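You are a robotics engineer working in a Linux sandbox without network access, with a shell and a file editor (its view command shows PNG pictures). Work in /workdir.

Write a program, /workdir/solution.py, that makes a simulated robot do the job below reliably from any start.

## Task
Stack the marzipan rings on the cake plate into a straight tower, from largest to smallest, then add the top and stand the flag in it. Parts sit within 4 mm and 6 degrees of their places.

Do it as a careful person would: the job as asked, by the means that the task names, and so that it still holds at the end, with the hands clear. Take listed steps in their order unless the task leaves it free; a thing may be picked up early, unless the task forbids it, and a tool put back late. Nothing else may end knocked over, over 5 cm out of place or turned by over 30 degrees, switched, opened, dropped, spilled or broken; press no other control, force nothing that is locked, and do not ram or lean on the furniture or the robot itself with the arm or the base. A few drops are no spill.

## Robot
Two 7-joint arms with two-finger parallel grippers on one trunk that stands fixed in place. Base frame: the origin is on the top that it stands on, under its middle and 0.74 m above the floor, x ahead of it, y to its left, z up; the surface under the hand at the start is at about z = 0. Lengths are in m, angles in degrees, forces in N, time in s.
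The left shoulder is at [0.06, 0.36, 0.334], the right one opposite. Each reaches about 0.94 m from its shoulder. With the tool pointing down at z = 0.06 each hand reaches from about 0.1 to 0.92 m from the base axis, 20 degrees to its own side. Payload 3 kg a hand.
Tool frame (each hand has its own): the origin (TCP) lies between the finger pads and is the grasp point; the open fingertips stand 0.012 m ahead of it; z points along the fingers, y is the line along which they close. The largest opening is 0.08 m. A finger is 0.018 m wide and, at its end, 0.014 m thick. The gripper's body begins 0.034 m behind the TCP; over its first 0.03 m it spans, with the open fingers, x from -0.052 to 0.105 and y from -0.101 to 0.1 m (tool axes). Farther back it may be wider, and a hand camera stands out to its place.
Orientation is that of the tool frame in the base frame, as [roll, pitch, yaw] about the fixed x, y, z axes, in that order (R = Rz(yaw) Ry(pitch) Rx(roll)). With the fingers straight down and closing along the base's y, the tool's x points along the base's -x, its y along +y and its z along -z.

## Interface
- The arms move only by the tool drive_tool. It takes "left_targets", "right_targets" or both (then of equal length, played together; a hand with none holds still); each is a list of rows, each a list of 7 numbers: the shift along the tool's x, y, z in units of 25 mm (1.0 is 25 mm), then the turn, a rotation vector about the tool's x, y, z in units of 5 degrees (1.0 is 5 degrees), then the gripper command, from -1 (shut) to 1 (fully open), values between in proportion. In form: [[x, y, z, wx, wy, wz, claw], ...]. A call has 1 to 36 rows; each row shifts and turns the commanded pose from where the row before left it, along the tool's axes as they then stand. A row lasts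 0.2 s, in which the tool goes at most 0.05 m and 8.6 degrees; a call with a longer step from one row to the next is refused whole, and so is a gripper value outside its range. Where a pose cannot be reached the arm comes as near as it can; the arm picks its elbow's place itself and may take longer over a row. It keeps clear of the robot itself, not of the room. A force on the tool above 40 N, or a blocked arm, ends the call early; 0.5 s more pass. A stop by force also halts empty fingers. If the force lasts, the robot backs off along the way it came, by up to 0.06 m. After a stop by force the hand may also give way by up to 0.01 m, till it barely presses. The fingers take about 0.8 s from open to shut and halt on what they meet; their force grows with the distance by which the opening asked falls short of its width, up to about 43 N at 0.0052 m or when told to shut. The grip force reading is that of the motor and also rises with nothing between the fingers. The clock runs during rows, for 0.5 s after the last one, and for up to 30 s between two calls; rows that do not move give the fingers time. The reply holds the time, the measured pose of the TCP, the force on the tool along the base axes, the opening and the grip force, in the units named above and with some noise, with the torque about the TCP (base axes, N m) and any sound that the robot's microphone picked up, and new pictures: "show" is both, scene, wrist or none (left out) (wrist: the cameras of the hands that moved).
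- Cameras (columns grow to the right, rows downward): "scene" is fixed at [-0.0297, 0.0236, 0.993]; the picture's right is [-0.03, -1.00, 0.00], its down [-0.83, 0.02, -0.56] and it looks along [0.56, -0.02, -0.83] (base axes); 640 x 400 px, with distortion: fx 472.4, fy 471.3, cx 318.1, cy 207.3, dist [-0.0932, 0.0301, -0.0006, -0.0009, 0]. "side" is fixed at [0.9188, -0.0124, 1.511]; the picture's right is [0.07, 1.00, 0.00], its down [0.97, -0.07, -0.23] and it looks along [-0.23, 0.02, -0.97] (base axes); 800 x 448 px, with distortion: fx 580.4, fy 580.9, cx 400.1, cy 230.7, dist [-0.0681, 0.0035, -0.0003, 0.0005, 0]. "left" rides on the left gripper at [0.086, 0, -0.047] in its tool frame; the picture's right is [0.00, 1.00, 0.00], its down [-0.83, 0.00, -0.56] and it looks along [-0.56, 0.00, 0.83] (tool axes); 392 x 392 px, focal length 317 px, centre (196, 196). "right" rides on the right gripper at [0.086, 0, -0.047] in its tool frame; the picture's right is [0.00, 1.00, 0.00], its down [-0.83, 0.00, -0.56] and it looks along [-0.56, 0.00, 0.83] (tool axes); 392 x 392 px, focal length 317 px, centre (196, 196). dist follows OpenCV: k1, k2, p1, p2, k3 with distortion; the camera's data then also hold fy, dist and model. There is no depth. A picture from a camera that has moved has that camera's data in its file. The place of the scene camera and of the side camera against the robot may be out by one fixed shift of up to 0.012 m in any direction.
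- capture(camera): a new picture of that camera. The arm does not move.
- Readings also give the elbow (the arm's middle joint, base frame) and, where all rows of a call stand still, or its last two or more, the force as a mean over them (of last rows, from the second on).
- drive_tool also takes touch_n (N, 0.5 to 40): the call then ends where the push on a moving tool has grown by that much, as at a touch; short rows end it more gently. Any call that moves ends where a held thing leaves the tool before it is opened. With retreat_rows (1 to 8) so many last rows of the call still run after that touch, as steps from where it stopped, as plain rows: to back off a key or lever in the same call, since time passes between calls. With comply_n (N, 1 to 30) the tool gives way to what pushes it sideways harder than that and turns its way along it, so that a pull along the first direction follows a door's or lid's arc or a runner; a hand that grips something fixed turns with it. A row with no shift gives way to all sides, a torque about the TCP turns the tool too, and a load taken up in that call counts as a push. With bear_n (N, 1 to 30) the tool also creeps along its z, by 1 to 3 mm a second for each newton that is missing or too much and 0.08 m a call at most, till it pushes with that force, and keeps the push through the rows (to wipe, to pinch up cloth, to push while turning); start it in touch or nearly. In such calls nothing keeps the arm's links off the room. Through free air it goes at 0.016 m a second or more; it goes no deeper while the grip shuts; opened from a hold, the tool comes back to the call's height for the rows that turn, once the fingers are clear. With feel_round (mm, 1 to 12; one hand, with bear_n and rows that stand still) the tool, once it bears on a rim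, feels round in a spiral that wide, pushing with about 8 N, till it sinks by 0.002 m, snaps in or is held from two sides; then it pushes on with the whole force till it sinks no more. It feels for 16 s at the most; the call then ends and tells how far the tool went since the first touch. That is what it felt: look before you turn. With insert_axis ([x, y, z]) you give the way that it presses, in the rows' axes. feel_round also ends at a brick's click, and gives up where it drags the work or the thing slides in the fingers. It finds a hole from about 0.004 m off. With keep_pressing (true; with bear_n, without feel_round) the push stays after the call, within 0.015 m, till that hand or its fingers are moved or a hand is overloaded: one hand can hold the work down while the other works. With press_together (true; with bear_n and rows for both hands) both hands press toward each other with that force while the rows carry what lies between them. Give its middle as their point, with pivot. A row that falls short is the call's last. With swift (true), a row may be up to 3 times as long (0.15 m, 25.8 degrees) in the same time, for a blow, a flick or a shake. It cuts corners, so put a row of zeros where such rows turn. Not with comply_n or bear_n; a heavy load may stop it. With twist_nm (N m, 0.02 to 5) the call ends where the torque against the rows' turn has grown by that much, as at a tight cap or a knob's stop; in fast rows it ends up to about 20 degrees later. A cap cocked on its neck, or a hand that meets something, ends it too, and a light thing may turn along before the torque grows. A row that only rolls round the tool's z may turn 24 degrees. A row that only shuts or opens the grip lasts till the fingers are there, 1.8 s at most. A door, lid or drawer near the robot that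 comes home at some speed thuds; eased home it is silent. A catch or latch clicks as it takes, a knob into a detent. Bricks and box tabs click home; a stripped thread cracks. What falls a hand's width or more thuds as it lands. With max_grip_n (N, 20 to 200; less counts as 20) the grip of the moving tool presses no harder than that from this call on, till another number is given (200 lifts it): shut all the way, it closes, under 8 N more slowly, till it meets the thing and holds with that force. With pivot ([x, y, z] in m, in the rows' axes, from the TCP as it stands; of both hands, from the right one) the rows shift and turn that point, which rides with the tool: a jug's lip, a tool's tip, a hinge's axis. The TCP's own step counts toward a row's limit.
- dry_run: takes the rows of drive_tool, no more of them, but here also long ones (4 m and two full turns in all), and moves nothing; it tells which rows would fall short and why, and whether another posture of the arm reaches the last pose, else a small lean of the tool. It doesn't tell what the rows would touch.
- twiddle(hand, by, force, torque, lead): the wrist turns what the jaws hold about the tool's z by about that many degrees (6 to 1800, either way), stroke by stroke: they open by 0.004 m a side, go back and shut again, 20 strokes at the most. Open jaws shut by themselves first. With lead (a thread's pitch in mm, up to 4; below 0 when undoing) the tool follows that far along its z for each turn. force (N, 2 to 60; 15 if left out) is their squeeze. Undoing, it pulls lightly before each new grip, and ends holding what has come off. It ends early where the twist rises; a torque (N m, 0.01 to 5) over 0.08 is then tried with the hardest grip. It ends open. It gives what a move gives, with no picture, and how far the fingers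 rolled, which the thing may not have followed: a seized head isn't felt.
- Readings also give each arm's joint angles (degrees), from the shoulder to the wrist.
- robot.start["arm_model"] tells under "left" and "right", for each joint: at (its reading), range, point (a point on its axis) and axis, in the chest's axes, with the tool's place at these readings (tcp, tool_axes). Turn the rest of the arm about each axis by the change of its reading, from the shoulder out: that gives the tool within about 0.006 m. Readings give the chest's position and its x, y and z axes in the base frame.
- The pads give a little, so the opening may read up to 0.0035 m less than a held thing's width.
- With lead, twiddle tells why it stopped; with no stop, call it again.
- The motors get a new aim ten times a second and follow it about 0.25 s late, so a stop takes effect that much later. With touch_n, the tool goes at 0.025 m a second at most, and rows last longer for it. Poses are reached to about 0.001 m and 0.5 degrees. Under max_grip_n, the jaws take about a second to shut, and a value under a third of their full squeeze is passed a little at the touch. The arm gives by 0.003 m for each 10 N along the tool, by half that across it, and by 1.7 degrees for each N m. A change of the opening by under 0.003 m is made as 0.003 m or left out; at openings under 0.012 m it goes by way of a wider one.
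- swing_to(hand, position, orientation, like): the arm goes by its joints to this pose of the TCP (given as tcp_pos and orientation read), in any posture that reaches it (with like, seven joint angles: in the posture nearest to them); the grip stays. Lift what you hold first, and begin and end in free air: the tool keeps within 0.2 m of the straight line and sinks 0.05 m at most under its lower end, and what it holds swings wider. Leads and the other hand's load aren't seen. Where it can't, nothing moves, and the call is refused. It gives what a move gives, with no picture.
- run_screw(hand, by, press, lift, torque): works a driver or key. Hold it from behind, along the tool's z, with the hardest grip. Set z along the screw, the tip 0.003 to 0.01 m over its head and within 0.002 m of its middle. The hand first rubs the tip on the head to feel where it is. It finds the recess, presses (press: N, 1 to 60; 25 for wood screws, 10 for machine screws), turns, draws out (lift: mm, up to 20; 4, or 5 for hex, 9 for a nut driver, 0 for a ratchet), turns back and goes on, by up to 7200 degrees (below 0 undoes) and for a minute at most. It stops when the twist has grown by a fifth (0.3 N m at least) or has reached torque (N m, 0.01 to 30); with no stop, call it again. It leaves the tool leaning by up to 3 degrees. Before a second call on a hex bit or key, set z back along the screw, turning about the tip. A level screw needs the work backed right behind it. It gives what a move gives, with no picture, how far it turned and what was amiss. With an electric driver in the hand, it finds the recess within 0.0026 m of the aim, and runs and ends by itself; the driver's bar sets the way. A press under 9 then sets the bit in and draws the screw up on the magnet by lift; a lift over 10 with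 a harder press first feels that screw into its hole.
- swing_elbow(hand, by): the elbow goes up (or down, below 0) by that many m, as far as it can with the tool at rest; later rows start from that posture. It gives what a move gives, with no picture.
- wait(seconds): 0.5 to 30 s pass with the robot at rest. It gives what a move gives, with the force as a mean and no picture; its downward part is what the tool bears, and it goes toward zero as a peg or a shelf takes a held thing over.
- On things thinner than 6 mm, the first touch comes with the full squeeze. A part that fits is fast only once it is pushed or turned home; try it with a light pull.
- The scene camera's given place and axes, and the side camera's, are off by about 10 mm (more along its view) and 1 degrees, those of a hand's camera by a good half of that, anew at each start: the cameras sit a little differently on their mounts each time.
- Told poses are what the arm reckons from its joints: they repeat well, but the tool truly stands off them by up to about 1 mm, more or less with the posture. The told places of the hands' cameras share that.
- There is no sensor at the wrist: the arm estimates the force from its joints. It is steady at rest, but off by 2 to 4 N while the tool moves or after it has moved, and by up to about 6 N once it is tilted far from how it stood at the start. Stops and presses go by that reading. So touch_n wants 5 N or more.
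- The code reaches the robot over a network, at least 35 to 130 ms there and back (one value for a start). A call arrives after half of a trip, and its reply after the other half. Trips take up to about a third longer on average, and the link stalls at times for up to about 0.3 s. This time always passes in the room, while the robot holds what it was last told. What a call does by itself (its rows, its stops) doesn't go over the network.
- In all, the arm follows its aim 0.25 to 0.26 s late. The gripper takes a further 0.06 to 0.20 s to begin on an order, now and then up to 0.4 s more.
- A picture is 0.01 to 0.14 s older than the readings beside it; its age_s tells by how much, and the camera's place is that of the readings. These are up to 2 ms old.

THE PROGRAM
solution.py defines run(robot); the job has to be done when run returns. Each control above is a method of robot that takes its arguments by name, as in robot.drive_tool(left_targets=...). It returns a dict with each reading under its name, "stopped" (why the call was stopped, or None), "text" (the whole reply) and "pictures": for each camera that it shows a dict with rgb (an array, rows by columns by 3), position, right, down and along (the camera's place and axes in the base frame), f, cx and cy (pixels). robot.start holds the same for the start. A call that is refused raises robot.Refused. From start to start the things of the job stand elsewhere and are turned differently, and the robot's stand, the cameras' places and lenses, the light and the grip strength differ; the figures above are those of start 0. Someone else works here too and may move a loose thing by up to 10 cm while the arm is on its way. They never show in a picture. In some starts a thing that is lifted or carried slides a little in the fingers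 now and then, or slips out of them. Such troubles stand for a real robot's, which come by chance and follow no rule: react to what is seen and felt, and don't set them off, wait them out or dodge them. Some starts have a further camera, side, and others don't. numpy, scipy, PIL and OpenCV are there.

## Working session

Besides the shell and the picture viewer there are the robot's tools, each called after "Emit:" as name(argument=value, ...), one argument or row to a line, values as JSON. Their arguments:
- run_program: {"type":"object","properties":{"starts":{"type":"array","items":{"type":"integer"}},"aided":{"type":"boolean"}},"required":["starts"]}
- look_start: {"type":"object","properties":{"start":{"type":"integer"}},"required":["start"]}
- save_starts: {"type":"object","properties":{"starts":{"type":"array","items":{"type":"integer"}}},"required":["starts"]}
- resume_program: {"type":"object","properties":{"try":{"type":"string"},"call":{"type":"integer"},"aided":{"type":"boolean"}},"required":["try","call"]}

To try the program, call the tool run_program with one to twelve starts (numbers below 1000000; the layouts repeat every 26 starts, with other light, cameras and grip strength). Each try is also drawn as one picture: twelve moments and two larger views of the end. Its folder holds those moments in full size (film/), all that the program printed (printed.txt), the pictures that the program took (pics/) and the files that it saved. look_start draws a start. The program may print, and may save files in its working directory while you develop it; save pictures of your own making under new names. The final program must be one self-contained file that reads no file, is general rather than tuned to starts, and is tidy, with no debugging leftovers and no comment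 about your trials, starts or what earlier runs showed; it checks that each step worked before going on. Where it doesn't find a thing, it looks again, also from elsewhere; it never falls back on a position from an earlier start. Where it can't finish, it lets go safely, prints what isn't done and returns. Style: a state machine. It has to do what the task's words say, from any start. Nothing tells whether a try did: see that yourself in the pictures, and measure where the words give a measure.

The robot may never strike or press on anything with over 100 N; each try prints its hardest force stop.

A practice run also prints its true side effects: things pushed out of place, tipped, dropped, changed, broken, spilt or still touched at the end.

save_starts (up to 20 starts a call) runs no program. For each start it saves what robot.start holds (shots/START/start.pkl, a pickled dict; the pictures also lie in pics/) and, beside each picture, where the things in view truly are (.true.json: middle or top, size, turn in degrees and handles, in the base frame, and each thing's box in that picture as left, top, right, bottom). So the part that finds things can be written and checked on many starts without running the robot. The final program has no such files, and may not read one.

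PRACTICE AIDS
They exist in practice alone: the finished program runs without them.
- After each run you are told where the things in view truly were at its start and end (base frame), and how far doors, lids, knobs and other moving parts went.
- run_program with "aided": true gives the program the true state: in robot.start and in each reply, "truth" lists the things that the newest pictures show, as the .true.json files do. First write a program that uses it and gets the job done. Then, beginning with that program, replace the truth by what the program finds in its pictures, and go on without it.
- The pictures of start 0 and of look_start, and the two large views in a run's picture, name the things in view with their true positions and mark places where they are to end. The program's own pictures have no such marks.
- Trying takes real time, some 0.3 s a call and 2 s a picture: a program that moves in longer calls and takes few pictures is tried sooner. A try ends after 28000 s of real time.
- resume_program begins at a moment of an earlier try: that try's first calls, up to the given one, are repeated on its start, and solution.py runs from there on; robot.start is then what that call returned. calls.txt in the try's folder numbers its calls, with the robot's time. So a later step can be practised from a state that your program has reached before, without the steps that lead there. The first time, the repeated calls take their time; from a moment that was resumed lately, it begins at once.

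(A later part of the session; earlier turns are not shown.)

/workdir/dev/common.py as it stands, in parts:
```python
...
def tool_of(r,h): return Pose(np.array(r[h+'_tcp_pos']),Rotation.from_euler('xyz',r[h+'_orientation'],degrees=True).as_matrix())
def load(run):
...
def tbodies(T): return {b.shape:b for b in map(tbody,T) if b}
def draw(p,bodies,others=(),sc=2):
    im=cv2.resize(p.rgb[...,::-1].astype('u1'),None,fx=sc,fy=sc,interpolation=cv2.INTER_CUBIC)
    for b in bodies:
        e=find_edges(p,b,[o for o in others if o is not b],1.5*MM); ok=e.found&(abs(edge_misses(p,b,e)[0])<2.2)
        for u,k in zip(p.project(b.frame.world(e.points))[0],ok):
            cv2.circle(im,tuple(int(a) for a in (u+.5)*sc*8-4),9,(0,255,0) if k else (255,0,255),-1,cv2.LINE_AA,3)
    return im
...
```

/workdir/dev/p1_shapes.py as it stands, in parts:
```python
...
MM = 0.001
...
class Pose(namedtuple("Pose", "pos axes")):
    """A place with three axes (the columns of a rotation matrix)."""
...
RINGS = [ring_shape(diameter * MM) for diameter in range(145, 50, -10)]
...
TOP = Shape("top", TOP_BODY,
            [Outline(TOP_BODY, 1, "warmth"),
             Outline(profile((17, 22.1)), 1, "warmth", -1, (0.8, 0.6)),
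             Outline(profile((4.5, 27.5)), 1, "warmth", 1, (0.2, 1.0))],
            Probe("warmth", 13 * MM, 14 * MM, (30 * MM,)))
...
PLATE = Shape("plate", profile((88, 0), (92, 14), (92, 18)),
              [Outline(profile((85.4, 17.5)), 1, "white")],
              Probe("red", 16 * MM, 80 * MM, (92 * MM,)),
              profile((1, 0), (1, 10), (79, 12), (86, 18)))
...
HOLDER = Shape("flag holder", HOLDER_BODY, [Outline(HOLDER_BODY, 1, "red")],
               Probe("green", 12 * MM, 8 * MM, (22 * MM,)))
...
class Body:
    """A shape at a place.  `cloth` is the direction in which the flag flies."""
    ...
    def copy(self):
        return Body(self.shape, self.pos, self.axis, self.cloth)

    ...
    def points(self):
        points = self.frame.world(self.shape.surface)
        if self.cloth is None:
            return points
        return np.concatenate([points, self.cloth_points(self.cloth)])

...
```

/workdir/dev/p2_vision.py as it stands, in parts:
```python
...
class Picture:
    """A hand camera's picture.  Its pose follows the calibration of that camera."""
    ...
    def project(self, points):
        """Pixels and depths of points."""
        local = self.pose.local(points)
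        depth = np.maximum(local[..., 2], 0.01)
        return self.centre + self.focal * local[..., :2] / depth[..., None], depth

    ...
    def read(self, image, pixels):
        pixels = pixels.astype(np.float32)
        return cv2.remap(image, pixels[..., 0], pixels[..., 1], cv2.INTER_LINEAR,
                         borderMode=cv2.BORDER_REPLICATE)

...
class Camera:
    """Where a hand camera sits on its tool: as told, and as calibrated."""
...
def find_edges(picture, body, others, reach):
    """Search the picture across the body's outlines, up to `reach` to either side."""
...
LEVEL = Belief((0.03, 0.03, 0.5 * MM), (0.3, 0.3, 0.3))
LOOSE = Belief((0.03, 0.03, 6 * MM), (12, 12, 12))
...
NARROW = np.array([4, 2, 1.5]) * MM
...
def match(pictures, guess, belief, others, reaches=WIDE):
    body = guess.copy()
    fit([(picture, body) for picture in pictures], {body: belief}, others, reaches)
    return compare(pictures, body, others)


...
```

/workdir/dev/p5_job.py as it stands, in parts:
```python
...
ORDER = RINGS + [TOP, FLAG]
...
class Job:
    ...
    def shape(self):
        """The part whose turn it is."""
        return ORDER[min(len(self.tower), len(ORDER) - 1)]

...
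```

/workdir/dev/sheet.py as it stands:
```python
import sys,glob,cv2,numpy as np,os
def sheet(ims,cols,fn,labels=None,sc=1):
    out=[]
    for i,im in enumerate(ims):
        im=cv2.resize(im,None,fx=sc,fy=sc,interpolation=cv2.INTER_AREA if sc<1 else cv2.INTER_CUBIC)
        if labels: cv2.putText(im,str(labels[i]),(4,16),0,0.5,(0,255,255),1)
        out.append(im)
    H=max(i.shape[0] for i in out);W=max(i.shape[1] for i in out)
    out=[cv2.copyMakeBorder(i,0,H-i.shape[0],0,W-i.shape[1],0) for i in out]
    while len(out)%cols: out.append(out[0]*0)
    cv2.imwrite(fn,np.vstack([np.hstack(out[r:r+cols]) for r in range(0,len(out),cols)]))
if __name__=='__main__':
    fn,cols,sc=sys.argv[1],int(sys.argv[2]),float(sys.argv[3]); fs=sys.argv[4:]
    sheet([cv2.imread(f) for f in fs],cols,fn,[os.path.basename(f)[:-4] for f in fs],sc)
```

```bash
cd /workdir; grep -v "^   \[" runs/009_start1/printed.txt | head -40; grep -n "125" runs/009_start1/printed.txt | cut -c1-260 | head -30
```

```text
145 mm ring: the views of the plate disagree
DEV share at grip 0.6627906976744186 0.30714285714285716
DEV imprint 0.918 [-0.8  0.5  0.6] [ 0.6 -1.  -0.2]
DEV imprint 0.928 [-0.8  0.5  0.7] [ 0.6 -1.  -0.3]
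145 mm ring: in place, 0.9 mm and 0.2 degrees off
DEV share at grip 0.9016393442622951 0.22262773722627738
DEV imprint 0.937 [-0.7 -0.7 -0.2] [ 0.  -0.6  1.2]
DEV imprint 0.942 [-0.7 -0.7 -0.2] [-0.  -0.6  1.2]
135 mm ring: in place, 0.8 mm and 0.2 degrees off
DEV share at grip 0.8625 0.3007518796992481
DEV imprint 0.913 [-1.8 -1.3  1.2] [ 0.6 -2.8  1.9]
DEV imprint 0.915 [-1.7 -1.3  1.2] [ 0.6 -2.8  1.8]
125 mm ring: 3.0 mm and 0.3 degrees off
125 mm ring: the two views of it disagree
125 mm ring: the two views of it disagree
125 mm ring: the two views of it disagree
Not done: 125 mm ring, 115 mm ring, 105 mm ring, 95 mm ring, 85 mm ring, 75 mm ring, 65 mm ring, 55 mm ring, top, flag
left mount [ 3.  -2.9  4.1]
right mount [ 4.8  4.9 -7.7]
57:   [48] t=124.7 cpu=0.3 inspect/look/use/travel 125 mm ring l 15 p=[0.6606, 0.4601, 0.3342] o=[-179.9, 0.1, 179.7] F=[-2.4, -2.4, -0.5] gap=0.08 0.1 q=[0, 10, -10, 105, 2, 65, -11] 
58:   [49] t=127.3 cpu=0.1 inspect/look/travel 125 mm ring r 10 p=[0.6452, -0.3665, 0.1644] o=[179.9, -0.2, -129.8] F=[-1.6, 0.8, -0.1] gap=0.08 0.1 q=[9, 20, -10, 119, 5, 42, -54] 
59:   [50] t=129.7 cpu=0.5 inspect/travel 125 mm ring r 6 p=[0.6338, -0.2982, 0.0712] o=[-180.0, 0.4, -130.2] F=[0.7, 0.4, -1.2] gap=0.0493 0.0 q=[12, 29, -6, 121, 6, 30, -48] 
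60:   [51] t=132.8 cpu=0.2 grasp 125 mm ring r 12 p=[0.633, -0.2997, 0.0267] o=[179.9, -0.2, -130.2] F=[0.7, -2.2, -0.7] gap=0.0344 0.0 q=[12, 35, -5, 119, 7, 26, -48] 
62:   [52] t=134.6 cpu=0.0 grasp 125 mm ring r 3 p=[0.633, -0.2996, 0.0267] o=[179.9, -0.2, -130.1] F=[0.8, -2.0, -0.8] gap=0.018 3.0 q=[12, 35, -5, 119, 7, 26, -48] 
63:   [53] t=135.9 cpu=0.0 grasp 125 mm ring r 3 p=[0.633, -0.2996, 0.0267] o=[179.9, -0.2, -130.1] F=[0.8, -2.4, -0.7] gap=0.0239 0.1 q=[12, 35, -5, 119, 7, 26, -48] 
64:   [54] t=137.9 cpu=0.0 grasp 125 mm ring r 3 p=[0.6331, -0.2996, 0.0267] o=[-180.0, -0.2, -130.1] F=[1.0, -2.3, -0.9] gap=0.0174 19.8 q=[12, 35, -5, 119, 7, 26, -48] 
65:   [55] t=139.3 cpu=0.0 grasp 125 mm ring r 3 p=[0.6331, -0.2996, 0.0266] o=[-180.0, -0.2, -130.0] F=[0.8, -2.5, -0.9] gap=0.0236 0.0 q=[12, 35, -5, 119, 7, 26, -48] 
66:   [56] t=140.6 cpu=0.0 grasp 125 mm ring r 3 p=[0.6331, -0.2996, 0.0267] o=[-180.0, -0.1, -130.0] F=[0.6, -2.4, -1.0] gap=0.0195 0.1 q=[12, 35, -5, 119, 7, 26, -48] 
67:   [57] t=142.0 cpu=0.0 grasp 125 mm ring r 3 p=[0.6331, -0.2996, 0.0267] o=[-180.0, -0.1, -130.0] F=[0.7, -2.4, -1.0] gap=0.0254 0.1 q=[12, 35, -5, 119, 7, 26, -48] 
68:   [58] t=143.3 cpu=0.0 grasp 125 mm ring r 3 p=[0.6331, -0.2996, 0.0266] o=[-180.0, -0.2, -130.0] F=[0.5, -2.1, -0.9] gap=0.0177 0.5 q=[12, 35, -5, 119, 7, 26, -48] 
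69:   [59] t=144.7 cpu=0.0 grasp 125 mm ring r 3 p=[0.6331, -0.2996, 0.0266] o=[-180.0, -0.2, -130.0] F=[0.5, -2.5, -0.9] gap=0.0239 0.0 q=[12, 35, -5, 119, 7, 26, -48] 
70:   [60] t=146.1 cpu=0.0 grasp 125 mm ring r 3 p=[0.6331, -0.2996, 0.0266] o=[-180.0, -0.1, -130.0] F=[0.5, -2.3, -0.8] gap=0.017 5.7 q=[12, 35, -5, 119, 7, 26, -48] 
71:   [61] t=147.7 cpu=0.1 grasp 125 mm ring r 5 p=[0.6335, -0.2988, 0.0613] o=[179.9, -0.2, -130.0] F=[-0.1, 2.1, -3.2] gap=0.017 4.8 q=[12, 31, -6, 120, 6, 29, -48]  held true [  0.1 -53.    7.2] tilt 1 est [ -1.  -52.5   7.2]
72:   [62] t=151.2 cpu=0.1 carry/travel 125 mm ring r 14 p=[0.4682, 0.0207, 0.126] o=[-179.9, -0.1, -119.9] F=[-1.7, 0.8, -0.9] gap=0.017 4.7 q=[41, 20, 2, 126, -1, 34, -16]  held true [ -0.6 -52.5   7.1] tilt 1 est [ -1.  -52.5   7.2]
74:   [63] t=153.0 cpu=0.1 set_down/put 125 mm ring r 6 p=[0.4679, 0.021, 0.083] o=[179.4, -2.8, -119.9] F=[1.2, 0.3, -2.5] gap=0.017 5.1 q=[43, 26, 0, 123, 0, 34, -17]  held true [ -0.8 -53.    7.4] tilt 2 est [ -1.7 -53.9   7.8]
76:   [64] t=154.4 cpu=0.1 set_down/put 125 mm ring r 4 p=[0.4678, 0.021, 0.0717] o=[179.3, -3.2, -119.9] F=[0.1, -0.6, 0.5] gap=0.017 5.2 q=[43, 28, 0, 123, 0, 33, -17]  held true [ -0.9 -53.1   6. ] tilt 0 est [ -1.7 -53.9   7.8]
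77:   [65] t=155.8 cpu=0.0 set_down/put/let_go 125 mm ring r 3 p=[0.4676, 0.0209, 0.0706] o=[179.3, -3.2, -119.9] F=[1.1, 0.9, -0.9] gap=0.0301 0.1 q=[43, 28, 0, 123, 0, 33, -17] 
78:   [66] t=157.3 cpu=0.0 set_down/put/let_go 125 mm ring r 5 p=[0.4687, 0.0217, 0.106] o=[179.3, -3.2, -119.9] F=[2.4, -0.8, -1.6] gap=0.0301 0.0 q=[43, 23, 0, 123, 0, 37, -17] 
79:   [67] t=159.2 cpu=0.0 verify/look/travel 125 mm ring r 6 p=[0.4996, -0.0319, 0.1902] o=[179.9, -0.1, -119.7] F=[-1.0, -0.5, -1.3] gap=0.08 0.0 q=[38, 11, -1, 127, 0, 42, -24] 
80:   [68] t=162.7 cpu=0.1 verify/look/travel 125 mm ring r 14 p=[0.5391, -0.0242, 0.1898] o=[179.9, 0.0, -40.2] F=[-0.7, 1.5, -0.8] gap=0.08 0.1 q=[27, 17, 9, 119, -4, 45, -102] 
81:125 mm ring: 3.0 mm and 0.3 degrees off
82:   [69] t=166.0 cpu=0.5 inspect/look/travel 125 mm ring r 11 p=[0.5038, -0.0481, 0.2096] o=[180.0, 0.4, -100.0] F=[0.2, 1.1, 0.7] gap=0.08 0.1 q=[31, 8, 4, 128, 0, 44, -45] 
83:   [70] t=169.1 cpu=0.8 inspect/travel 125 mm ring r 9 p=[0.4766, 0.0368, 0.1098] o=[179.5, 3.1, -140.1] F=[-0.3, 0.7, 1.4] gap=0.036 0.1 q=[45, 23, -2, 124, 2, 29, 2] 
84:125 mm ring: the two views of it disagree
85:   [71] t=171.0 cpu=0.1 recover 125 mm ring r 6 p=[0.4752, 0.0348, 0.1503] o=[179.6, 3.1, -140.0] F=[0.9, 0.2, -1.8] gap=0.0329 0.0 q=[45, 18, -2, 125, 1, 34, 2] 
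86:   [72] t=173.2 cpu=0.7 inspect/look/travel 125 mm ring r 5 p=[0.4784, -0.0302, 0.2036] o=[179.6, 0.3, -139.9] F=[0.9, -0.2, -2.8] gap=0.08 0.1 q=[42, 8, -3, 130, 1, 42, -3] 
87:   [73] t=178.5 cpu=0.9 inspect/travel 125 mm ring r 19 p=[0.5416, 0.0402, 0.1125] o=[-177.0, 0.8, -30.1] F=[0.4, 0.4, -0.2] gap=0.0329 0.0 q=[28, 30, 12, 112, -7, 36, -106] 
88:   [74] t=182.2 cpu=0.5 inspect/look/travel 125 mm ring r 13 p=[0.5035, -0.0472, 0.2103] o=[-179.9, -0.1, -99.8] F=[-0.6, 0.3, 0.1] gap=0.0797 0.0 q=[32, 8, 3, 127, -1, 44, -44] 
89:   [75] t=185.4 cpu=0.7 inspect/travel 125 mm ring r 9 p=[0.4765, 0.0369, 0.1095] o=[179.2, 3.5, -140.0] F=[-2.1, 0.9, -1.4] gap=0.0397 0.1 q=[45, 23, -1, 125, 2, 29, 2] 
```

```bash
cd /workdir; grep -n " top " runs/009_start9/printed.txt | cut -c1-330 | head -24; grep -v "^   \[" runs/009_start9/printed.txt | tail -22
```

```text
192:   [151] t=348.1 cpu=0.3 inspect/look/use/travel top l 14 p=[0.6589, 0.4609, 0.3317] o=[-179.9, -0.1, -179.8] F=[-0.7, 0.6, -0.6] gap=0.0796 0.1 q=[9, 11, -20, 105, 4, 65, -12] 
193:   [152] t=351.6 cpu=0.1 inspect/look/travel top r 14 p=[0.6719, -0.0526, 0.1371] o=[-180.0, 0.4, -99.9] F=[-0.1, 1.1, 1.6] gap=0.08 0.0 q=[15, 38, 13, 95, -10, 49, -47] 
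194:   [153] t=353.4 cpu=0.1 inspect/travel top r 5 p=[0.6744, -0.0311, 0.0714] o=[179.9, -0.1, -100.0] F=[-1.2, -0.4, 2.6] gap=0.056 0.1 q=[18, 46, 12, 90, -12, 45, -45] 
195:   [154] t=356.6 cpu=0.1 grasp top r 12 p=[0.6747, -0.0318, 0.0262] o=[179.9, -0.1, -100.0] F=[0.1, 1.2, 1.9] gap=0.056 0.1 q=[19, 51, 11, 89, -13, 42, -45] 
197:   [155] t=358.0 cpu=0.0 grasp top r 3 p=[0.6747, -0.0319, 0.0261] o=[179.9, -0.1, -100.0] F=[0.2, 1.0, 2.2] gap=0.0408 2.3 q=[19, 51, 11, 89, -13, 42, -44] 
198:   [156] t=359.4 cpu=0.0 grasp top r 3 p=[0.6747, -0.0319, 0.0261] o=[179.9, -0.1, -100.0] F=[0.2, 1.0, 2.2] gap=0.0468 0.0 q=[19, 51, 11, 89, -13, 42, -45] 
199:   [157] t=360.8 cpu=0.0 grasp top r 3 p=[0.6747, -0.0319, 0.0262] o=[179.9, -0.1, -100.0] F=[0.0, 1.2, 2.1] gap=0.0404 3.4 q=[19, 51, 11, 89, -13, 42, -44] 
200:   [158] t=362.6 cpu=0.1 grasp top r 5 p=[0.6744, -0.0316, 0.0612] o=[179.9, 0.0, -100.0] F=[0.5, 2.3, 0.8] gap=0.0404 3.3 q=[18, 47, 12, 90, -12, 44, -45]  held true [-0.7 -0.5  2.2] tilt 0 est [-0.7  0.2  1.1]
201:   [159] t=366.4 cpu=0.2 carry/travel top r 15 p=[0.4673, -0.0017, 0.2609] o=[-179.8, -0.2, -105.3] F=[-0.2, 0.8, -0.9] gap=0.0404 3.6 q=[21, 4, 21, 125, -2, 51, -32]  held true [-0.9 -0.5  1.9] tilt 0 est [-0.7  0.2  1.1]
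203:   [160] t=368.3 cpu=0.1 set_down/put top r 6 p=[0.4686, -0.0023, 0.215] o=[-178.7, -1.6, -105.4] F=[-0.8, 2.8, 2.0] gap=0.0404 3.6 q=[21, 9, 20, 126, -7, 46, -28]  held true [-0.5 -0.3  2. ] tilt 2 est [ 1.   1.2 -0.5]
205:   [161] t=369.8 cpu=0.1 set_down/put top r 4 p=[0.4687, 0.0023, 0.2143] o=[-179.4, 2.1, -105.1] F=[0.3, 2.0, 1.1] gap=0.0404 3.1 q=[21, 8, 21, 128, -4, 42, -31]  held true [-0.7 -0.1  2.3] tilt 2 est [ 5.6  0.8 -1.7]
207:   [162] t=371.2 cpu=0.0 set_down/put top r 4 p=[0.4691, 0.0022, 0.2064] o=[-179.4, 2.1, -105.1] F=[-0.1, 1.6, 1.5] gap=0.0404 3.3 q=[21, 9, 21, 128, -4, 41, -31] stopped in row 4 (right hand): the force on the tool changed by as much as was asked; the commanded pose now l held true [-1.  -0.7  0.4] tilt 0 est [ 5.3  0.7 -1.
208:   [163] t=372.6 cpu=0.0 set_down/put/let_go top r 3 p=[0.4692, 0.0022, 0.2064] o=[-179.4, 2.1, -105.1] F=[-0.3, 1.6, 1.8] gap=0.0534 0.0 q=[21, 9, 21, 128, -4, 41, -31] 
209:   [164] t=374.2 cpu=0.0 set_down/put/let_go top r 5 p=[0.4685, 0.001, 0.2419] o=[-179.4, 2.1, -105.1] F=[-0.1, 1.7, -0.1] gap=0.0534 0.0 q=[20, 5, 21, 127, -2, 46, -32] 
210:   [165] t=376.1 cpu=0.1 verify/look/travel top r 6 p=[0.4575, -0.0371, 0.3352] o=[-179.8, -0.1, -105.1] F=[0.2, 3.0, 0.2] gap=0.08 0.0 q=[19, -6, 20, 125, 2, 61, -38] 
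211:   [166] t=379.7 cpu=0.2 verify/look/travel top r 14 p=[0.499, -0.0178, 0.3348] o=[-180.0, 0.1, -25.2] F=[0.2, 2.7, 0.1] gap=0.08 0.0 q=[20, 2, 18, 116, 0, 62, -117] 
213:   [167] t=386.4 cpu=1.2 inspect/look/use/travel top r 24 p=[0.6607, -0.4595, 0.3335] o=[179.9, -0.2, -179.9] F=[-0.5, 2.6, 0.4] gap=0.08 0.0 q=[-4, 11, -6, 105, 1, 65, -10] 
214:   [168] t=391.2 cpu=0.1 inspect/look/travel top l 20 p=[0.4797, 0.0215, 0.3152] o=[-179.9, 0.1, 60.0] F=[-0.4, 0.8, -1.2] gap=0.0796 0.2 q=[33, 0, 6, 122, 0, 59, -81] 
216:   [169] t=395.8 cpu=0.5 search/lookouts/look/travel top l 18 p=[0.4022, 0.028, 0.2768] o=[180.0, -9.7, 159.9] F=[0.2, -1.0, -1.2] gap=0.0796 0.0 q=[33, -4, 10, 130, 5, 63, 20] 
217:   [170] t=398.7 cpu=0.3 search/lookouts/look/travel top l 10 p=[0.5285, 0.2192, 0.4528] o=[179.8, -22.0, -179.8] F=[-0.9, -0.5, -2.2] gap=0.0796 0.1 q=[18, 2, -4, 96, 5, 104, 15] 
218:   [171] t=401.6 cpu=0.3 search/lookouts/look/use/travel top l 10 p=[0.6609, 0.4597, 0.3333] o=[180.0, -0.3, 179.9] F=[-2.5, 0.0, -2.0] gap=0.0796 0.1 q=[4, 11, -15, 104, 3, 65, -12] 
219:   [172] t=404.3 cpu=0.1 search/lookouts/look/travel top r 10 p=[0.5276, -0.2197, 0.4537] o=[180.0, -21.9, 180.0] F=[-0.5, -1.1, 2.0] gap=0.08 0.0 q=[9, 1, 5, 97, 5, 103, 15] 
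220:   [173] t=407.1 cpu=0.2 search/lookouts/look/use/travel top r 10 p=[0.6601, -0.4601, 0.3342] o=[-179.9, -0.1, -179.8] F=[0.5, 3.5, 0.8] gap=0.08 0.1 q=[-4, 10, -6, 105, 1, 65, -10] 
221:   [174] t=412.6 cpu=0.1 search/lookouts/look/travel top l 24 p=[0.6983, 0.0627, 0.2939] o=[179.6, -34.1, 60.3] F=[-1.3, -0.9, 1.8] gap=0.0796 0.0 q=[32, 31, 2, 83, -37, 72, -73] 
DEV share at grip 0.8533333333333334 0.5319148936170213
DEV imprint 0.942 [-1.9  0.1  1. ] [ 0.4 -0.8  0.2]
DEV imprint 0.941 [-2.   0.2  1.2] [ 0.4 -0.7  0.1]
75 mm ring: in place, 1.7 mm and 0.0 degrees off
DEV share at grip 0.9210526315789473 0.6846846846846847
DEV imprint 0.972 [-1.2  0.   0.8] [-0.8 -0.9 -0.6]
DEV imprint 0.979 [-1.2 -0.   0.8] [-0.8 -0.9 -0.6]
65 mm ring: in place, 1.7 mm and 0.0 degrees off
DEV share at grip 0.4936708860759494 0.9634146341463414
DEV imprint 0.967 [-2.1 -0.   0.9] [ 0.3 -1.   2.1]
DEV imprint 0.97 [-2.  -0.   0.9] [ 0.3 -1.   2.2]
55 mm ring: in place, 1.7 mm and 0.1 degrees off
DEV share at grip 0.9591836734693877 0.4803921568627451
DEV imprint 1.014 [ 1.7  1.  -1.6] [-1.5 -1.7  0.6]
DEV imprint 1.015 [ 6.2  0.7 -2.8] [-0.4  2.4 -0.5]
DEV imprint 1.023 [ 5.9  0.6 -2.7] [-0.3  2.3 -0.2]
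top: 6.3 mm and 0.0 degrees off
top: it is no longer where it was
Not done: top, flag
the top was not found
left mount [ 1.7  1.7 -6.6]
right mount [-0.4  3.4  5.8]
```

```bash
cd /workdir/dev; cat >> common.py <<'E'
def snaps(run):
    """pictures by call number, each with the camera mount and the beliefs of that moment"""
    st,log=pickle.load(open(f'/workdir/runs/{run}/log.pkl','rb'))
    out={}
    for k,(tag,r) in enumerate(log):
        for h,s in r['pictures'].items():
            if h in ('left','right') and h+'_tcp_pos' in r:
                cam=Camera(tool_of(st,h),st['pictures'][h]); nx=log[min(k+1,len(log)-1)][1]['snap']
                cam.mount=Pose(*nx['mounts'][h]); cam.doubt=MM
                p=Picture(cam,s,r[h+'_tcp_pos'],r[h+'_finger_gap']); p.tag=tag; p.hand=h; p.truth=r.get('truth')
                S={x.name:x for x in ORDER+[PLATE,HOLDER]}
                p.before={S[n]:Body(S[n],a,b) for n,a,b in r['snap']['bodies']}
                p.after={S[n]:Body(S[n],a,b) for n,a,b in nx['bodies']}
                l=r['snap']['load']; p.load=l and Body(S[l[0]],l[1],l[2])
                out[r['snap']['n']]=p
    return out
def grid(ims,name,cols=3):
    ims=list(ims)
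    while len(ims)%cols: ims.append(ims[0]*0)
    cv2.imwrite(f'/workdir/v/{name}.png',np.vstack([np.hstack(ims[i:i+cols]) for i in range(0,len(ims),cols)]))
E
cat > /tmp/a.py <<'E'
exec(open('/workdir/dev/common.py').read())
P=snaps('009_start1'); ims=[]
for n in (67,68,69,70):
    p=P[n]; T=tbodies(p.truth); b=p.after.get(RINGS[2])
    print(n,'true',T[RINGS[2]].pos*1000,'plate',T[PLATE].pos*1000,'est',b and b.pos*1000,b and b.tilt,'plate',p.after[PLATE].pos*1000)
    ims.append(draw(p,[b,p.after[PLATE]],[x for s,x in p.after.items() if s is not PLATE]))
grid(ims,'a',2)
E
python3 /tmp/a.py
```

```text
67 true [514.   -5.   56.5] plate [515.  -5.  11.] est [514.98  -4.77  56.02] 0.261710941480446 plate [514.89  -4.89  11.03]
68 true [514.   -5.   56.5] plate [515.  -5.  11.] est [512.    -3.96  55.45] 0.29585130445164143 plate [514.92  -4.78  11.03]
69 true [514.   -5.   56.5] plate [515.  -5.  11.] est [513.21  -0.89  50.09] 3.506745833024304 plate [514.89  -4.99  11.04]
70 true [514.   -5.   56.5] plate [515.  -5.  11.] est [513.21  -0.89  50.09] 3.506745833024304 plate [514.89  -4.99  11.04]
```

View /workdir/v/a.png

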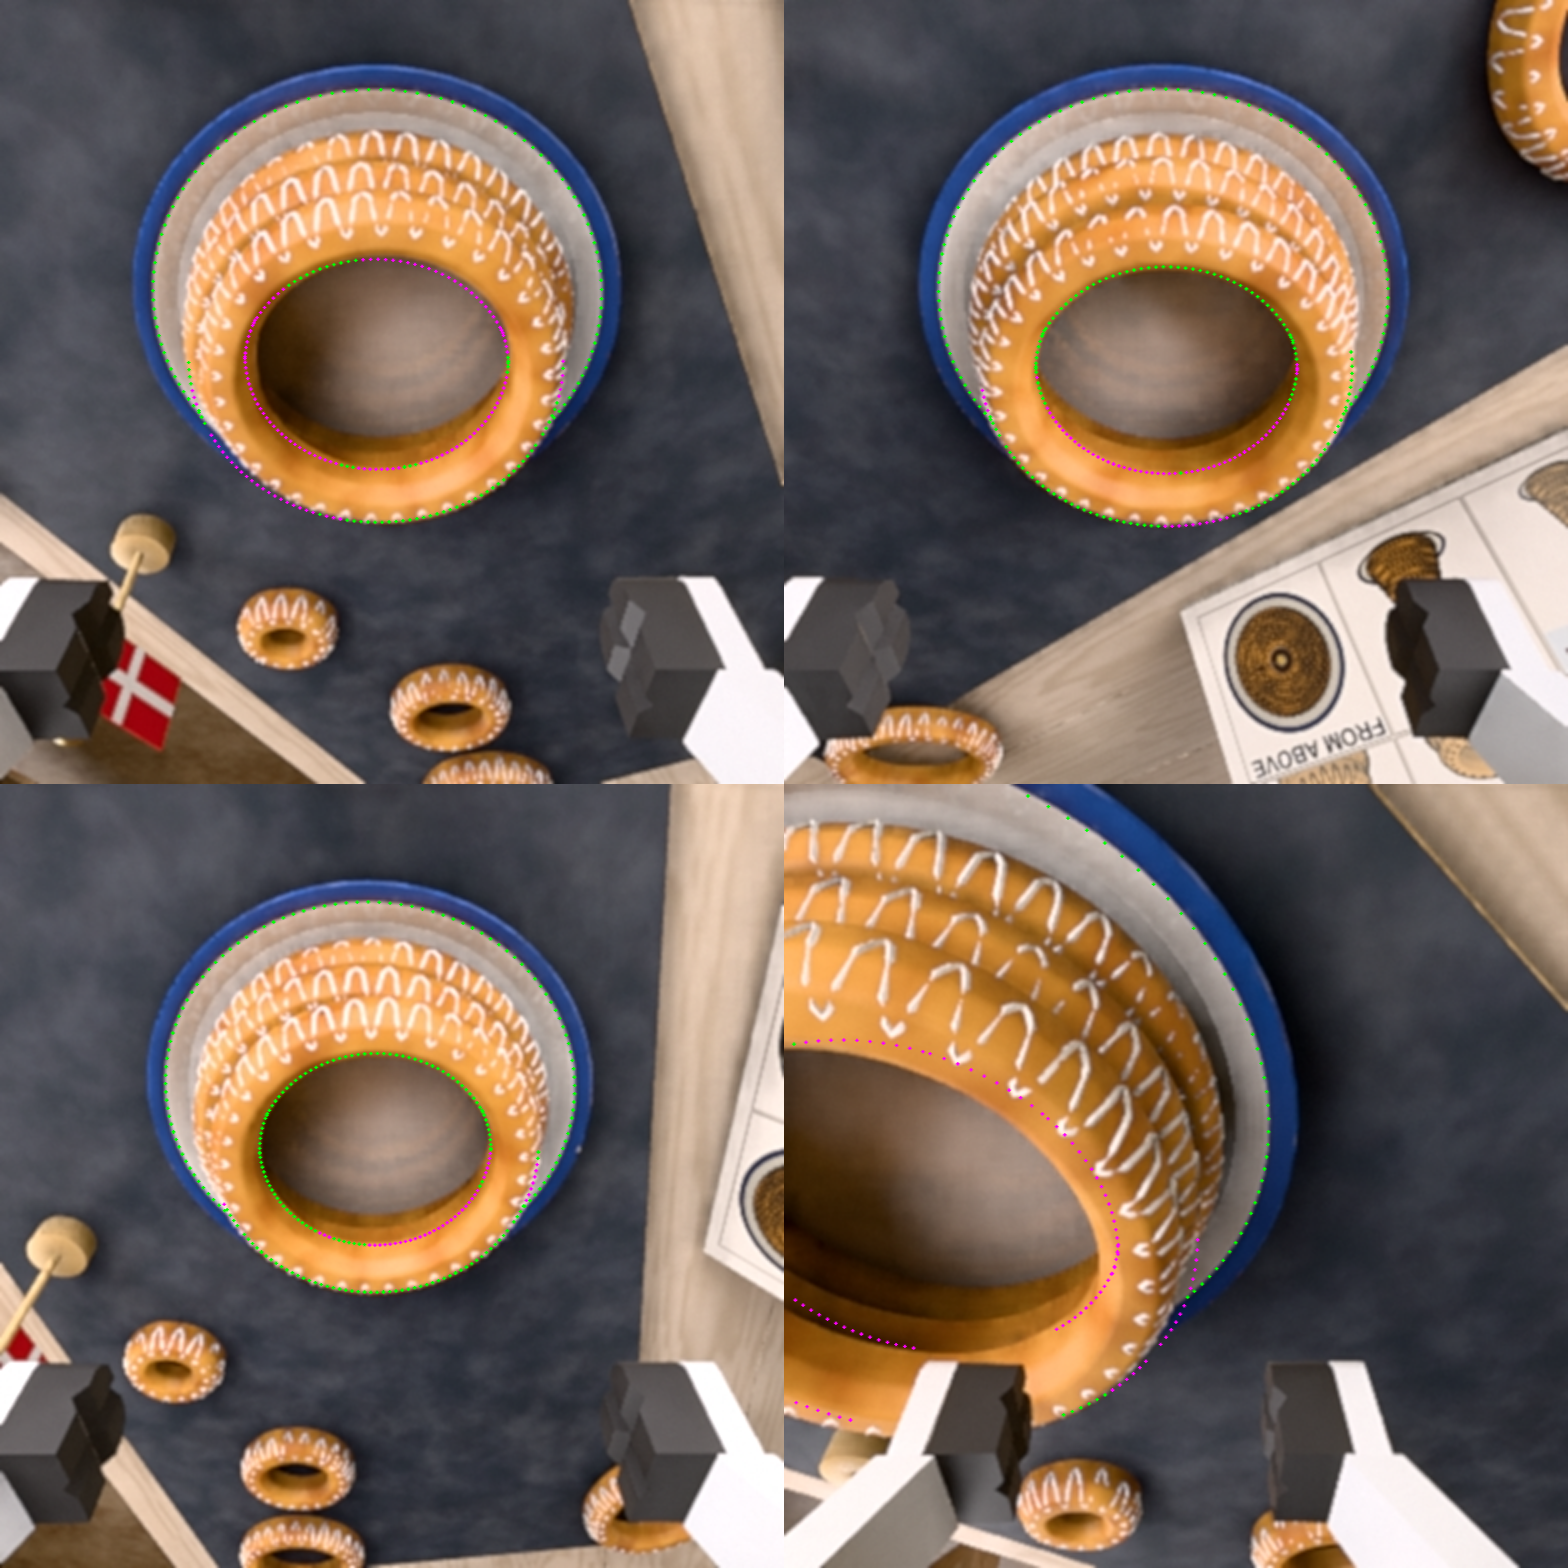

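```bash
cd /workdir/dev; cat > /tmp/a.py <<'E'
exec(open('/workdir/dev/common.py').read())
P=snaps('009_start1'); ims=[]
for n in (67,68,69,70,72,73):
    p=P[n]; T=tbodies(p.truth); sh=RINGS[2]
    others=[x for s,x in p.after.items() if s not in(PLATE,sh)]
    b=Body(sh,[.515,-.005,.056])
    m=match([p],b,LEVEL,others,NARROW); f=match([p],b,LOOSE,others)
    print(n,p.hand,'true',T[sh].pos*1000,'level',m.body.pos*1000,round(m.share,2),round(m.seen,2),'free',f.body.pos*1000,f.body.tilt,f.share)
    if n in(67,68):
        im=draw(p,[m.body],others,sc=5); c=(p.project(b.middle)[0]*5).astype(int); ims.append(im[c[1]-400:c[1]+400,c[0]-500:c[0]+500])
print([o for o in P[67].truth if o['name']=='marzipan ring'][:3])
grid(ims,'a',2)
E
python3 /tmp/a.py
```

```text
67 right true [514.   -5.   56.5] level [512.06  -3.95  55.66] 0.67 0.75 free [514.21  -1.51  50.47] 3.270664820967099 0.7743589743589744
68 right true [514.   -5.   56.5] level [512.07  -4.09  55.53] 0.67 0.76 free [512.45  -4.37  56.05] 1.6406888559951491 0.6990291262135923
69 right true [514.   -5.   56.5] level [512.66  -4.64  55.75] 0.61 0.75 free [513.21  -0.9   50.11] 3.4931781706874783 0.7794871794871795
70 right true [514.   -5.   56.5] level [512.82  -5.86  55.9 ] 0.8 0.33 free [514.27  -4.75  54.02] 1.837673973781012 0.8409090909090909
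72 right true [514.   -5.   56.5] level [511.87  -3.84  55.68] 0.72 0.75 free [515.05  -2.43  50.7 ] 2.9971826376330775 0.8814432989690721
73 right true [514.   -5.   56.5] level [511.62  -4.2   55.54] 0.82 0.4 free [512.18  -4.4   56.17] 1.6171584352518802 0.8504672897196262
[{'name': 'marzipan ring', 'centre': [0.514, -0.004, 0.031], 'size': [0.145, 0.145, 0.017], 'yaw': 2.0, 'tilt': 0, 'foot_top_z': [0.022, 0.039]}, {'name': 'marzipan ring', 'centre': [0.516, -0.005, 0.048], 'size': [0.135, 0.135, 0.017], 'yaw': 106.0, 'tilt': 0, 'foot_top_z': [0.039, 0.056]}, {'name': 'marzipan ring', 'centre': [0.514, -0.005, 0.065], 'size': [0.125, 0.125, 0.017], 'yaw': 4.0, 'tilt': 0, 'foot_top_z': [0.056, 0.073]}]
```

View /workdir/v/a.png

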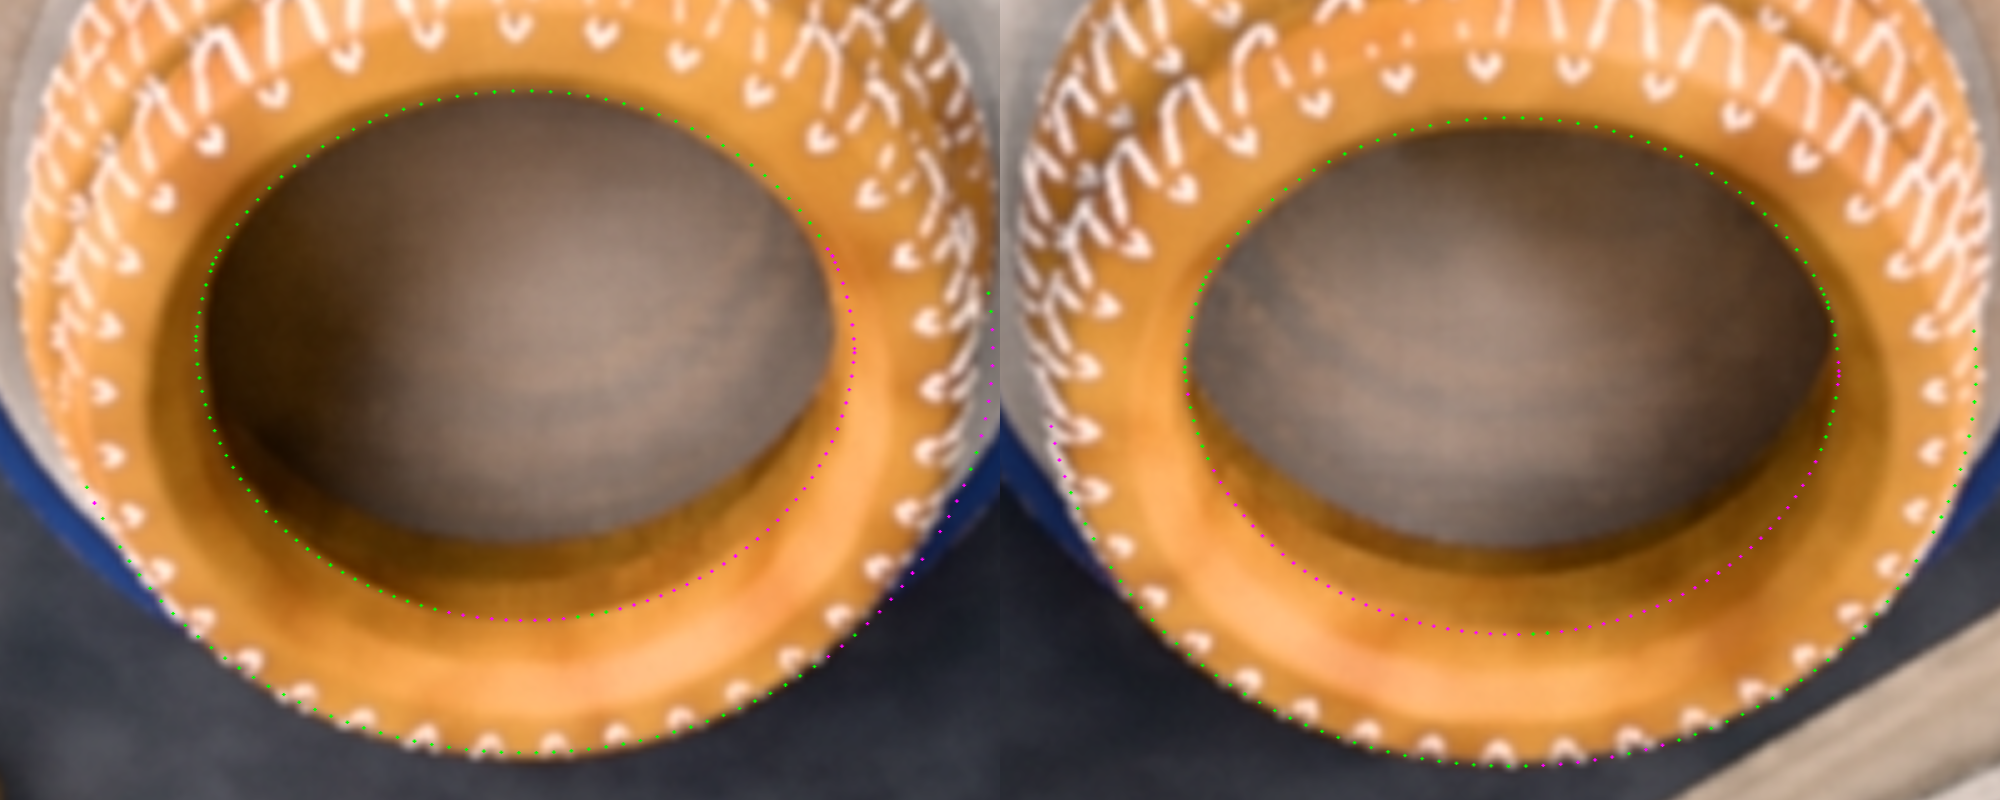

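```bash
cd /workdir/dev; cat >> common.py <<'E'
def oval(pics,body,others):
    """level fit with an extra stretch: returns pos, mean radius error, ovality amplitude and direction"""
    b=match(pics,body,LEVEL,others,NARROW).body
    E=[find_edges(p,b,others,3.5*MM) for p in pics]
    def res(x):
        out=[]
        for p,e in zip(pics,E):
            q=e.points.copy(); a=np.arctan2(q[:,1],q[:,0]); r=np.hypot(q[:,0],q[:,1])
            q[:,:2]*=(1+(x[2]+x[3]*np.cos(2*a)+x[4]*np.sin(2*a))*MM/b.shape.radius)[:,None]
            px,_=p.project(b.pos+q+np.array([x[0],x[1],0])*MM)
            out.append(((px-e.pixels)*e.normals).sum(1)[e.found])
        return np.concatenate(out)
    r=least_squares(res,np.zeros(5),loss='cauchy',f_scale=.7); x=r.x
    return f'pos {np.round(b.pos[:2]*1000+x[:2],1)} dr {x[2]:.2f} oval {np.hypot(x[3],x[4]):.2f} short dir {(np.degrees(np.arctan2(x[4],x[3]))/2+90)%180:.0f} med {np.median(abs(r.fun)):.2f}'
E
cat > /tmp/a.py <<'E'
exec(open('/workdir/dev/common.py').read())
for run in ('009_start1','009_start9','009_start0'):
  P=snaps(run)
  for n,p in P.items():
    if p.tag.startswith('verify') or p.tag.startswith('inspect/look'):
        sh=[s for s in ORDER if p.tag.endswith(' '+s.name)][0]
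        if sh not in RINGS: continue
        T=tbodies(p.truth)
        if sh not in T or T[sh].ttilt>1: continue
        others=[x for s,x in p.after.items() if s not in(PLATE,sh)]
        yaw=np.degrees(np.arctan2(p.tool.axes[1,1],p.tool.axes[0,1]))%180
        print(run,n,p.tag[:7],sh.name,'true',T[sh].pos[:2]*1000,oval([p],T[sh],others),f'closing {yaw:.0f}')
E
python3 /tmp/a.py
```

```text
009_start1 33 verify/ 145 mm ring true [514.  -4.] pos [513.5  -4.7] dr -0.02 oval 0.05 short dir 164 med 0.71 closing 120
009_start1 35 inspect 135 mm ring true [468. 180.] pos [467.8 180.2] dr -0.05 oval 0.05 short dir 9 med 0.26 closing 30
009_start1 47 verify/ 135 mm ring true [516.  -5.] pos [515.5  -4.3] dr 0.02 oval 0.34 short dir 49 med 0.30 closing 45
009_start1 49 inspect 125 mm ring true [ 674. -332.] pos [ 673.9 -332.6] dr -0.09 oval 0.13 short dir 150 med 0.24 closing 140
009_start1 67 verify/ 125 mm ring true [514.  -5.] pos [512.4  -4.6] dr -0.76 oval 1.17 short dir 150 med 0.23 closing 150
009_start1 68 verify/ 125 mm ring true [514.  -5.] pos [512.4  -4.3] dr -0.56 oval 0.67 short dir 152 med 0.26 closing 50
009_start1 69 inspect 125 mm ring true [514.  -5.] pos [512.4  -4.7] dr -0.64 oval 1.22 short dir 154 med 0.26 closing 170
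009_start1 72 inspect 125 mm ring true [514.  -5.] pos [512.2  -4.5] dr -0.82 oval 1.22 short dir 145 med 0.23 closing 130
009_start1 74 inspect 125 mm ring true [514.  -5.] pos [512.4  -4.6] dr -0.69 oval 1.22 short dir 154 med 0.24 closing 170
009_start1 77 inspect 125 mm ring true [514.  -5.] pos [512.1  -4.7] dr -0.87 oval 1.16 short dir 146 med 0.27 closing 130
009_start1 79 inspect 125 mm ring true [514.  -5.] pos [512.2  -4.4] dr -0.65 oval 1.28 short dir 155 med 0.27 closing 170
009_start1 82 inspect 125 mm ring true [514.  -5.] pos [512.3  -4.6] dr -0.83 oval 1.20 short dir 145 med 0.26 closing 130
009_start9 13 inspect 145 mm ring true [ 363. -366.] pos [ 362.9 -365.1] dr -0.05 oval 0.07 short dir 116 med 0.29 closing 160
009_start9 29 verify/ 145 mm ring true [467.  -3.] pos [466.7  -2.4] dr 0.11 oval 0.19 short dir 153 med 0.56 closing 165
009_start9 31 inspect 135 mm ring true [421. 182.] pos [421.4 182. ] dr -0.05 oval 0.10 short dir 32 med 0.36 closing 20
009_start9 45 verify/ 135 mm ring true [469.  -3.] pos [468.6  -2.7] dr 0.05 oval 0.38 short dir 49 med 0.32 closing 44
009_start9 47 inspect 125 mm ring true [ 631. -408.] pos [ 630.9 -407. ] dr -0.06 oval 0.05 short dir 126 med 0.37 closing 130
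009_start9 57 verify/ 125 mm ring true [467.  -3.] pos [466.9  -3.3] dr 0.12 oval 0.40 short dir 127 med 0.31 closing 135
009_start9 59 inspect 115 mm ring true [373. 382.] pos [373.8 382.4] dr -0.19 oval 0.09 short dir 63 med 0.40 closing 30
009_start9 71 verify/ 115 mm ring true [467.  -1.] pos [467.7  -1.2] dr 0.01 oval 0.22 short dir 30 med 0.24 closing 15
009_start9 73 inspect 105 mm ring true [ 407. -173.] pos [ 407.  -173.1] dr -0.05 oval 0.08 short dir 162 med 0.27 closing 160
009_start9 83 verify/ 105 mm ring true [467.  -5.] pos [466.7  -4.8] dr -0.02 oval 0.30 short dir 161 med 0.36 closing 165
009_start9 85 inspect 95 mm ring true [621. 405.] pos [621.7 405.4] dr -0.06 oval 0.09 short dir 51 med 0.29 closing 50
009_start9 95 verify/ 95 mm ring true [467.  -2.] pos [467.2  -2.4] dr -0.04 oval 0.12 short dir 85 med 0.26 closing 45
009_start9 97 inspect 85 mm ring true [ 569. -207.] pos [ 568.3 -206.8] dr -0.05 oval 0.05 short dir 149 med 0.34 closing 150
009_start9 107 verify/ 85 mm ring true [466.  -4.] pos [465.8  -3.9] dr -0.03 oval 0.21 short dir 156 med 0.32 closing 150
009_start9 109 inspect 75 mm ring true [579. 250.] pos [579.6 250.2] dr -0.08 oval 0.21 short dir 40 med 0.37 closing 30
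009_start9 112 inspect 75 mm ring true [542. 339.] pos [541.9 340.1] dr 0.28 oval 0.59 short dir 43 med 0.32 closing 30
009_start9 122 verify/ 75 mm ring true [465.  -2.] pos [466.2  -1.7] dr -0.21 oval 0.08 short dir 76 med 0.26 closing 30
009_start9 124 inspect 65 mm ring true [ 638. -127.] pos [ 637.7 -126.1] dr -0.11 oval 0.06 short dir 175 med 0.30 closing 160
009_start9 136 verify/ 65 mm ring true [468.  -5.] pos [467.   -4.7] dr -0.09 oval 0.27 short dir 160 med 0.33 closing 165
009_start9 138 inspect 55 mm ring true [678. 217.] pos [678.2 217. ] dr -0.10 oval 0.11 short dir 10 med 0.39 closing 30
009_start9 150 verify/ 55 mm ring true [467.   0.] pos [467.9  -0.5] dr -0.21 oval 0.33 short dir 133 med 0.44 closing 30
009_start0 25 verify/ 145 mm ring true [464.  -8.] pos [464.3  -7.8] dr 0.08 oval 0.20 short dir 115 med 0.67 closing 119
009_start0 27 inspect 135 mm ring true [420. 179.] pos [421.2 179. ] dr 0.04 oval 0.09 short dir 23 med 0.25 closing 20
009_start0 41 inspect 135 mm ring true [421. 179.] pos [430.6 182.3] dr -5.97 oval 5.53 short dir 16 med 0.19 closing 20
009_start0 44 inspect 135 mm ring true [421. 179.] pos [430.2 182.1] dr -5.79 oval 5.30 short dir 17 med 0.22 closing 60
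009_start0 47 inspect 135 mm ring true [421. 179.] pos [430.3 182.3] dr -5.92 oval 5.44 short dir 17 med 0.18 closing 50
009_start0 65 inspect 135 mm ring true [421. 179.] pos [430.2 182.1] dr -5.80 oval 5.14 short dir 17 med 0.15 closing 60
```

```bash
cd /workdir/dev; cat > /tmp/a.py <<'E'
exec(open('/workdir/dev/common.py').read())
P=snaps('009_start0'); ims=[]
for n in (27,41):
    p=P[n]; T=tbodies(p.truth); ims.append(draw(p,[T[RINGS[1]]],sc=2))
P=snaps('009_start9')
for n in (154,159,160,161,165,166,168):
    p=P[n]; T=tbodies(p.truth); ims.append(draw(p,[T[TOP]] if TOP in T else [],[T[r] for r in RINGS if r in T and n>160],sc=2))
ims=[cv2.resize(i,(588,588),interpolation=cv2.INTER_AREA) for i in ims]
grid(ims,'a',3)
E
python3 /tmp/a.py
```

```text
(no output)
```

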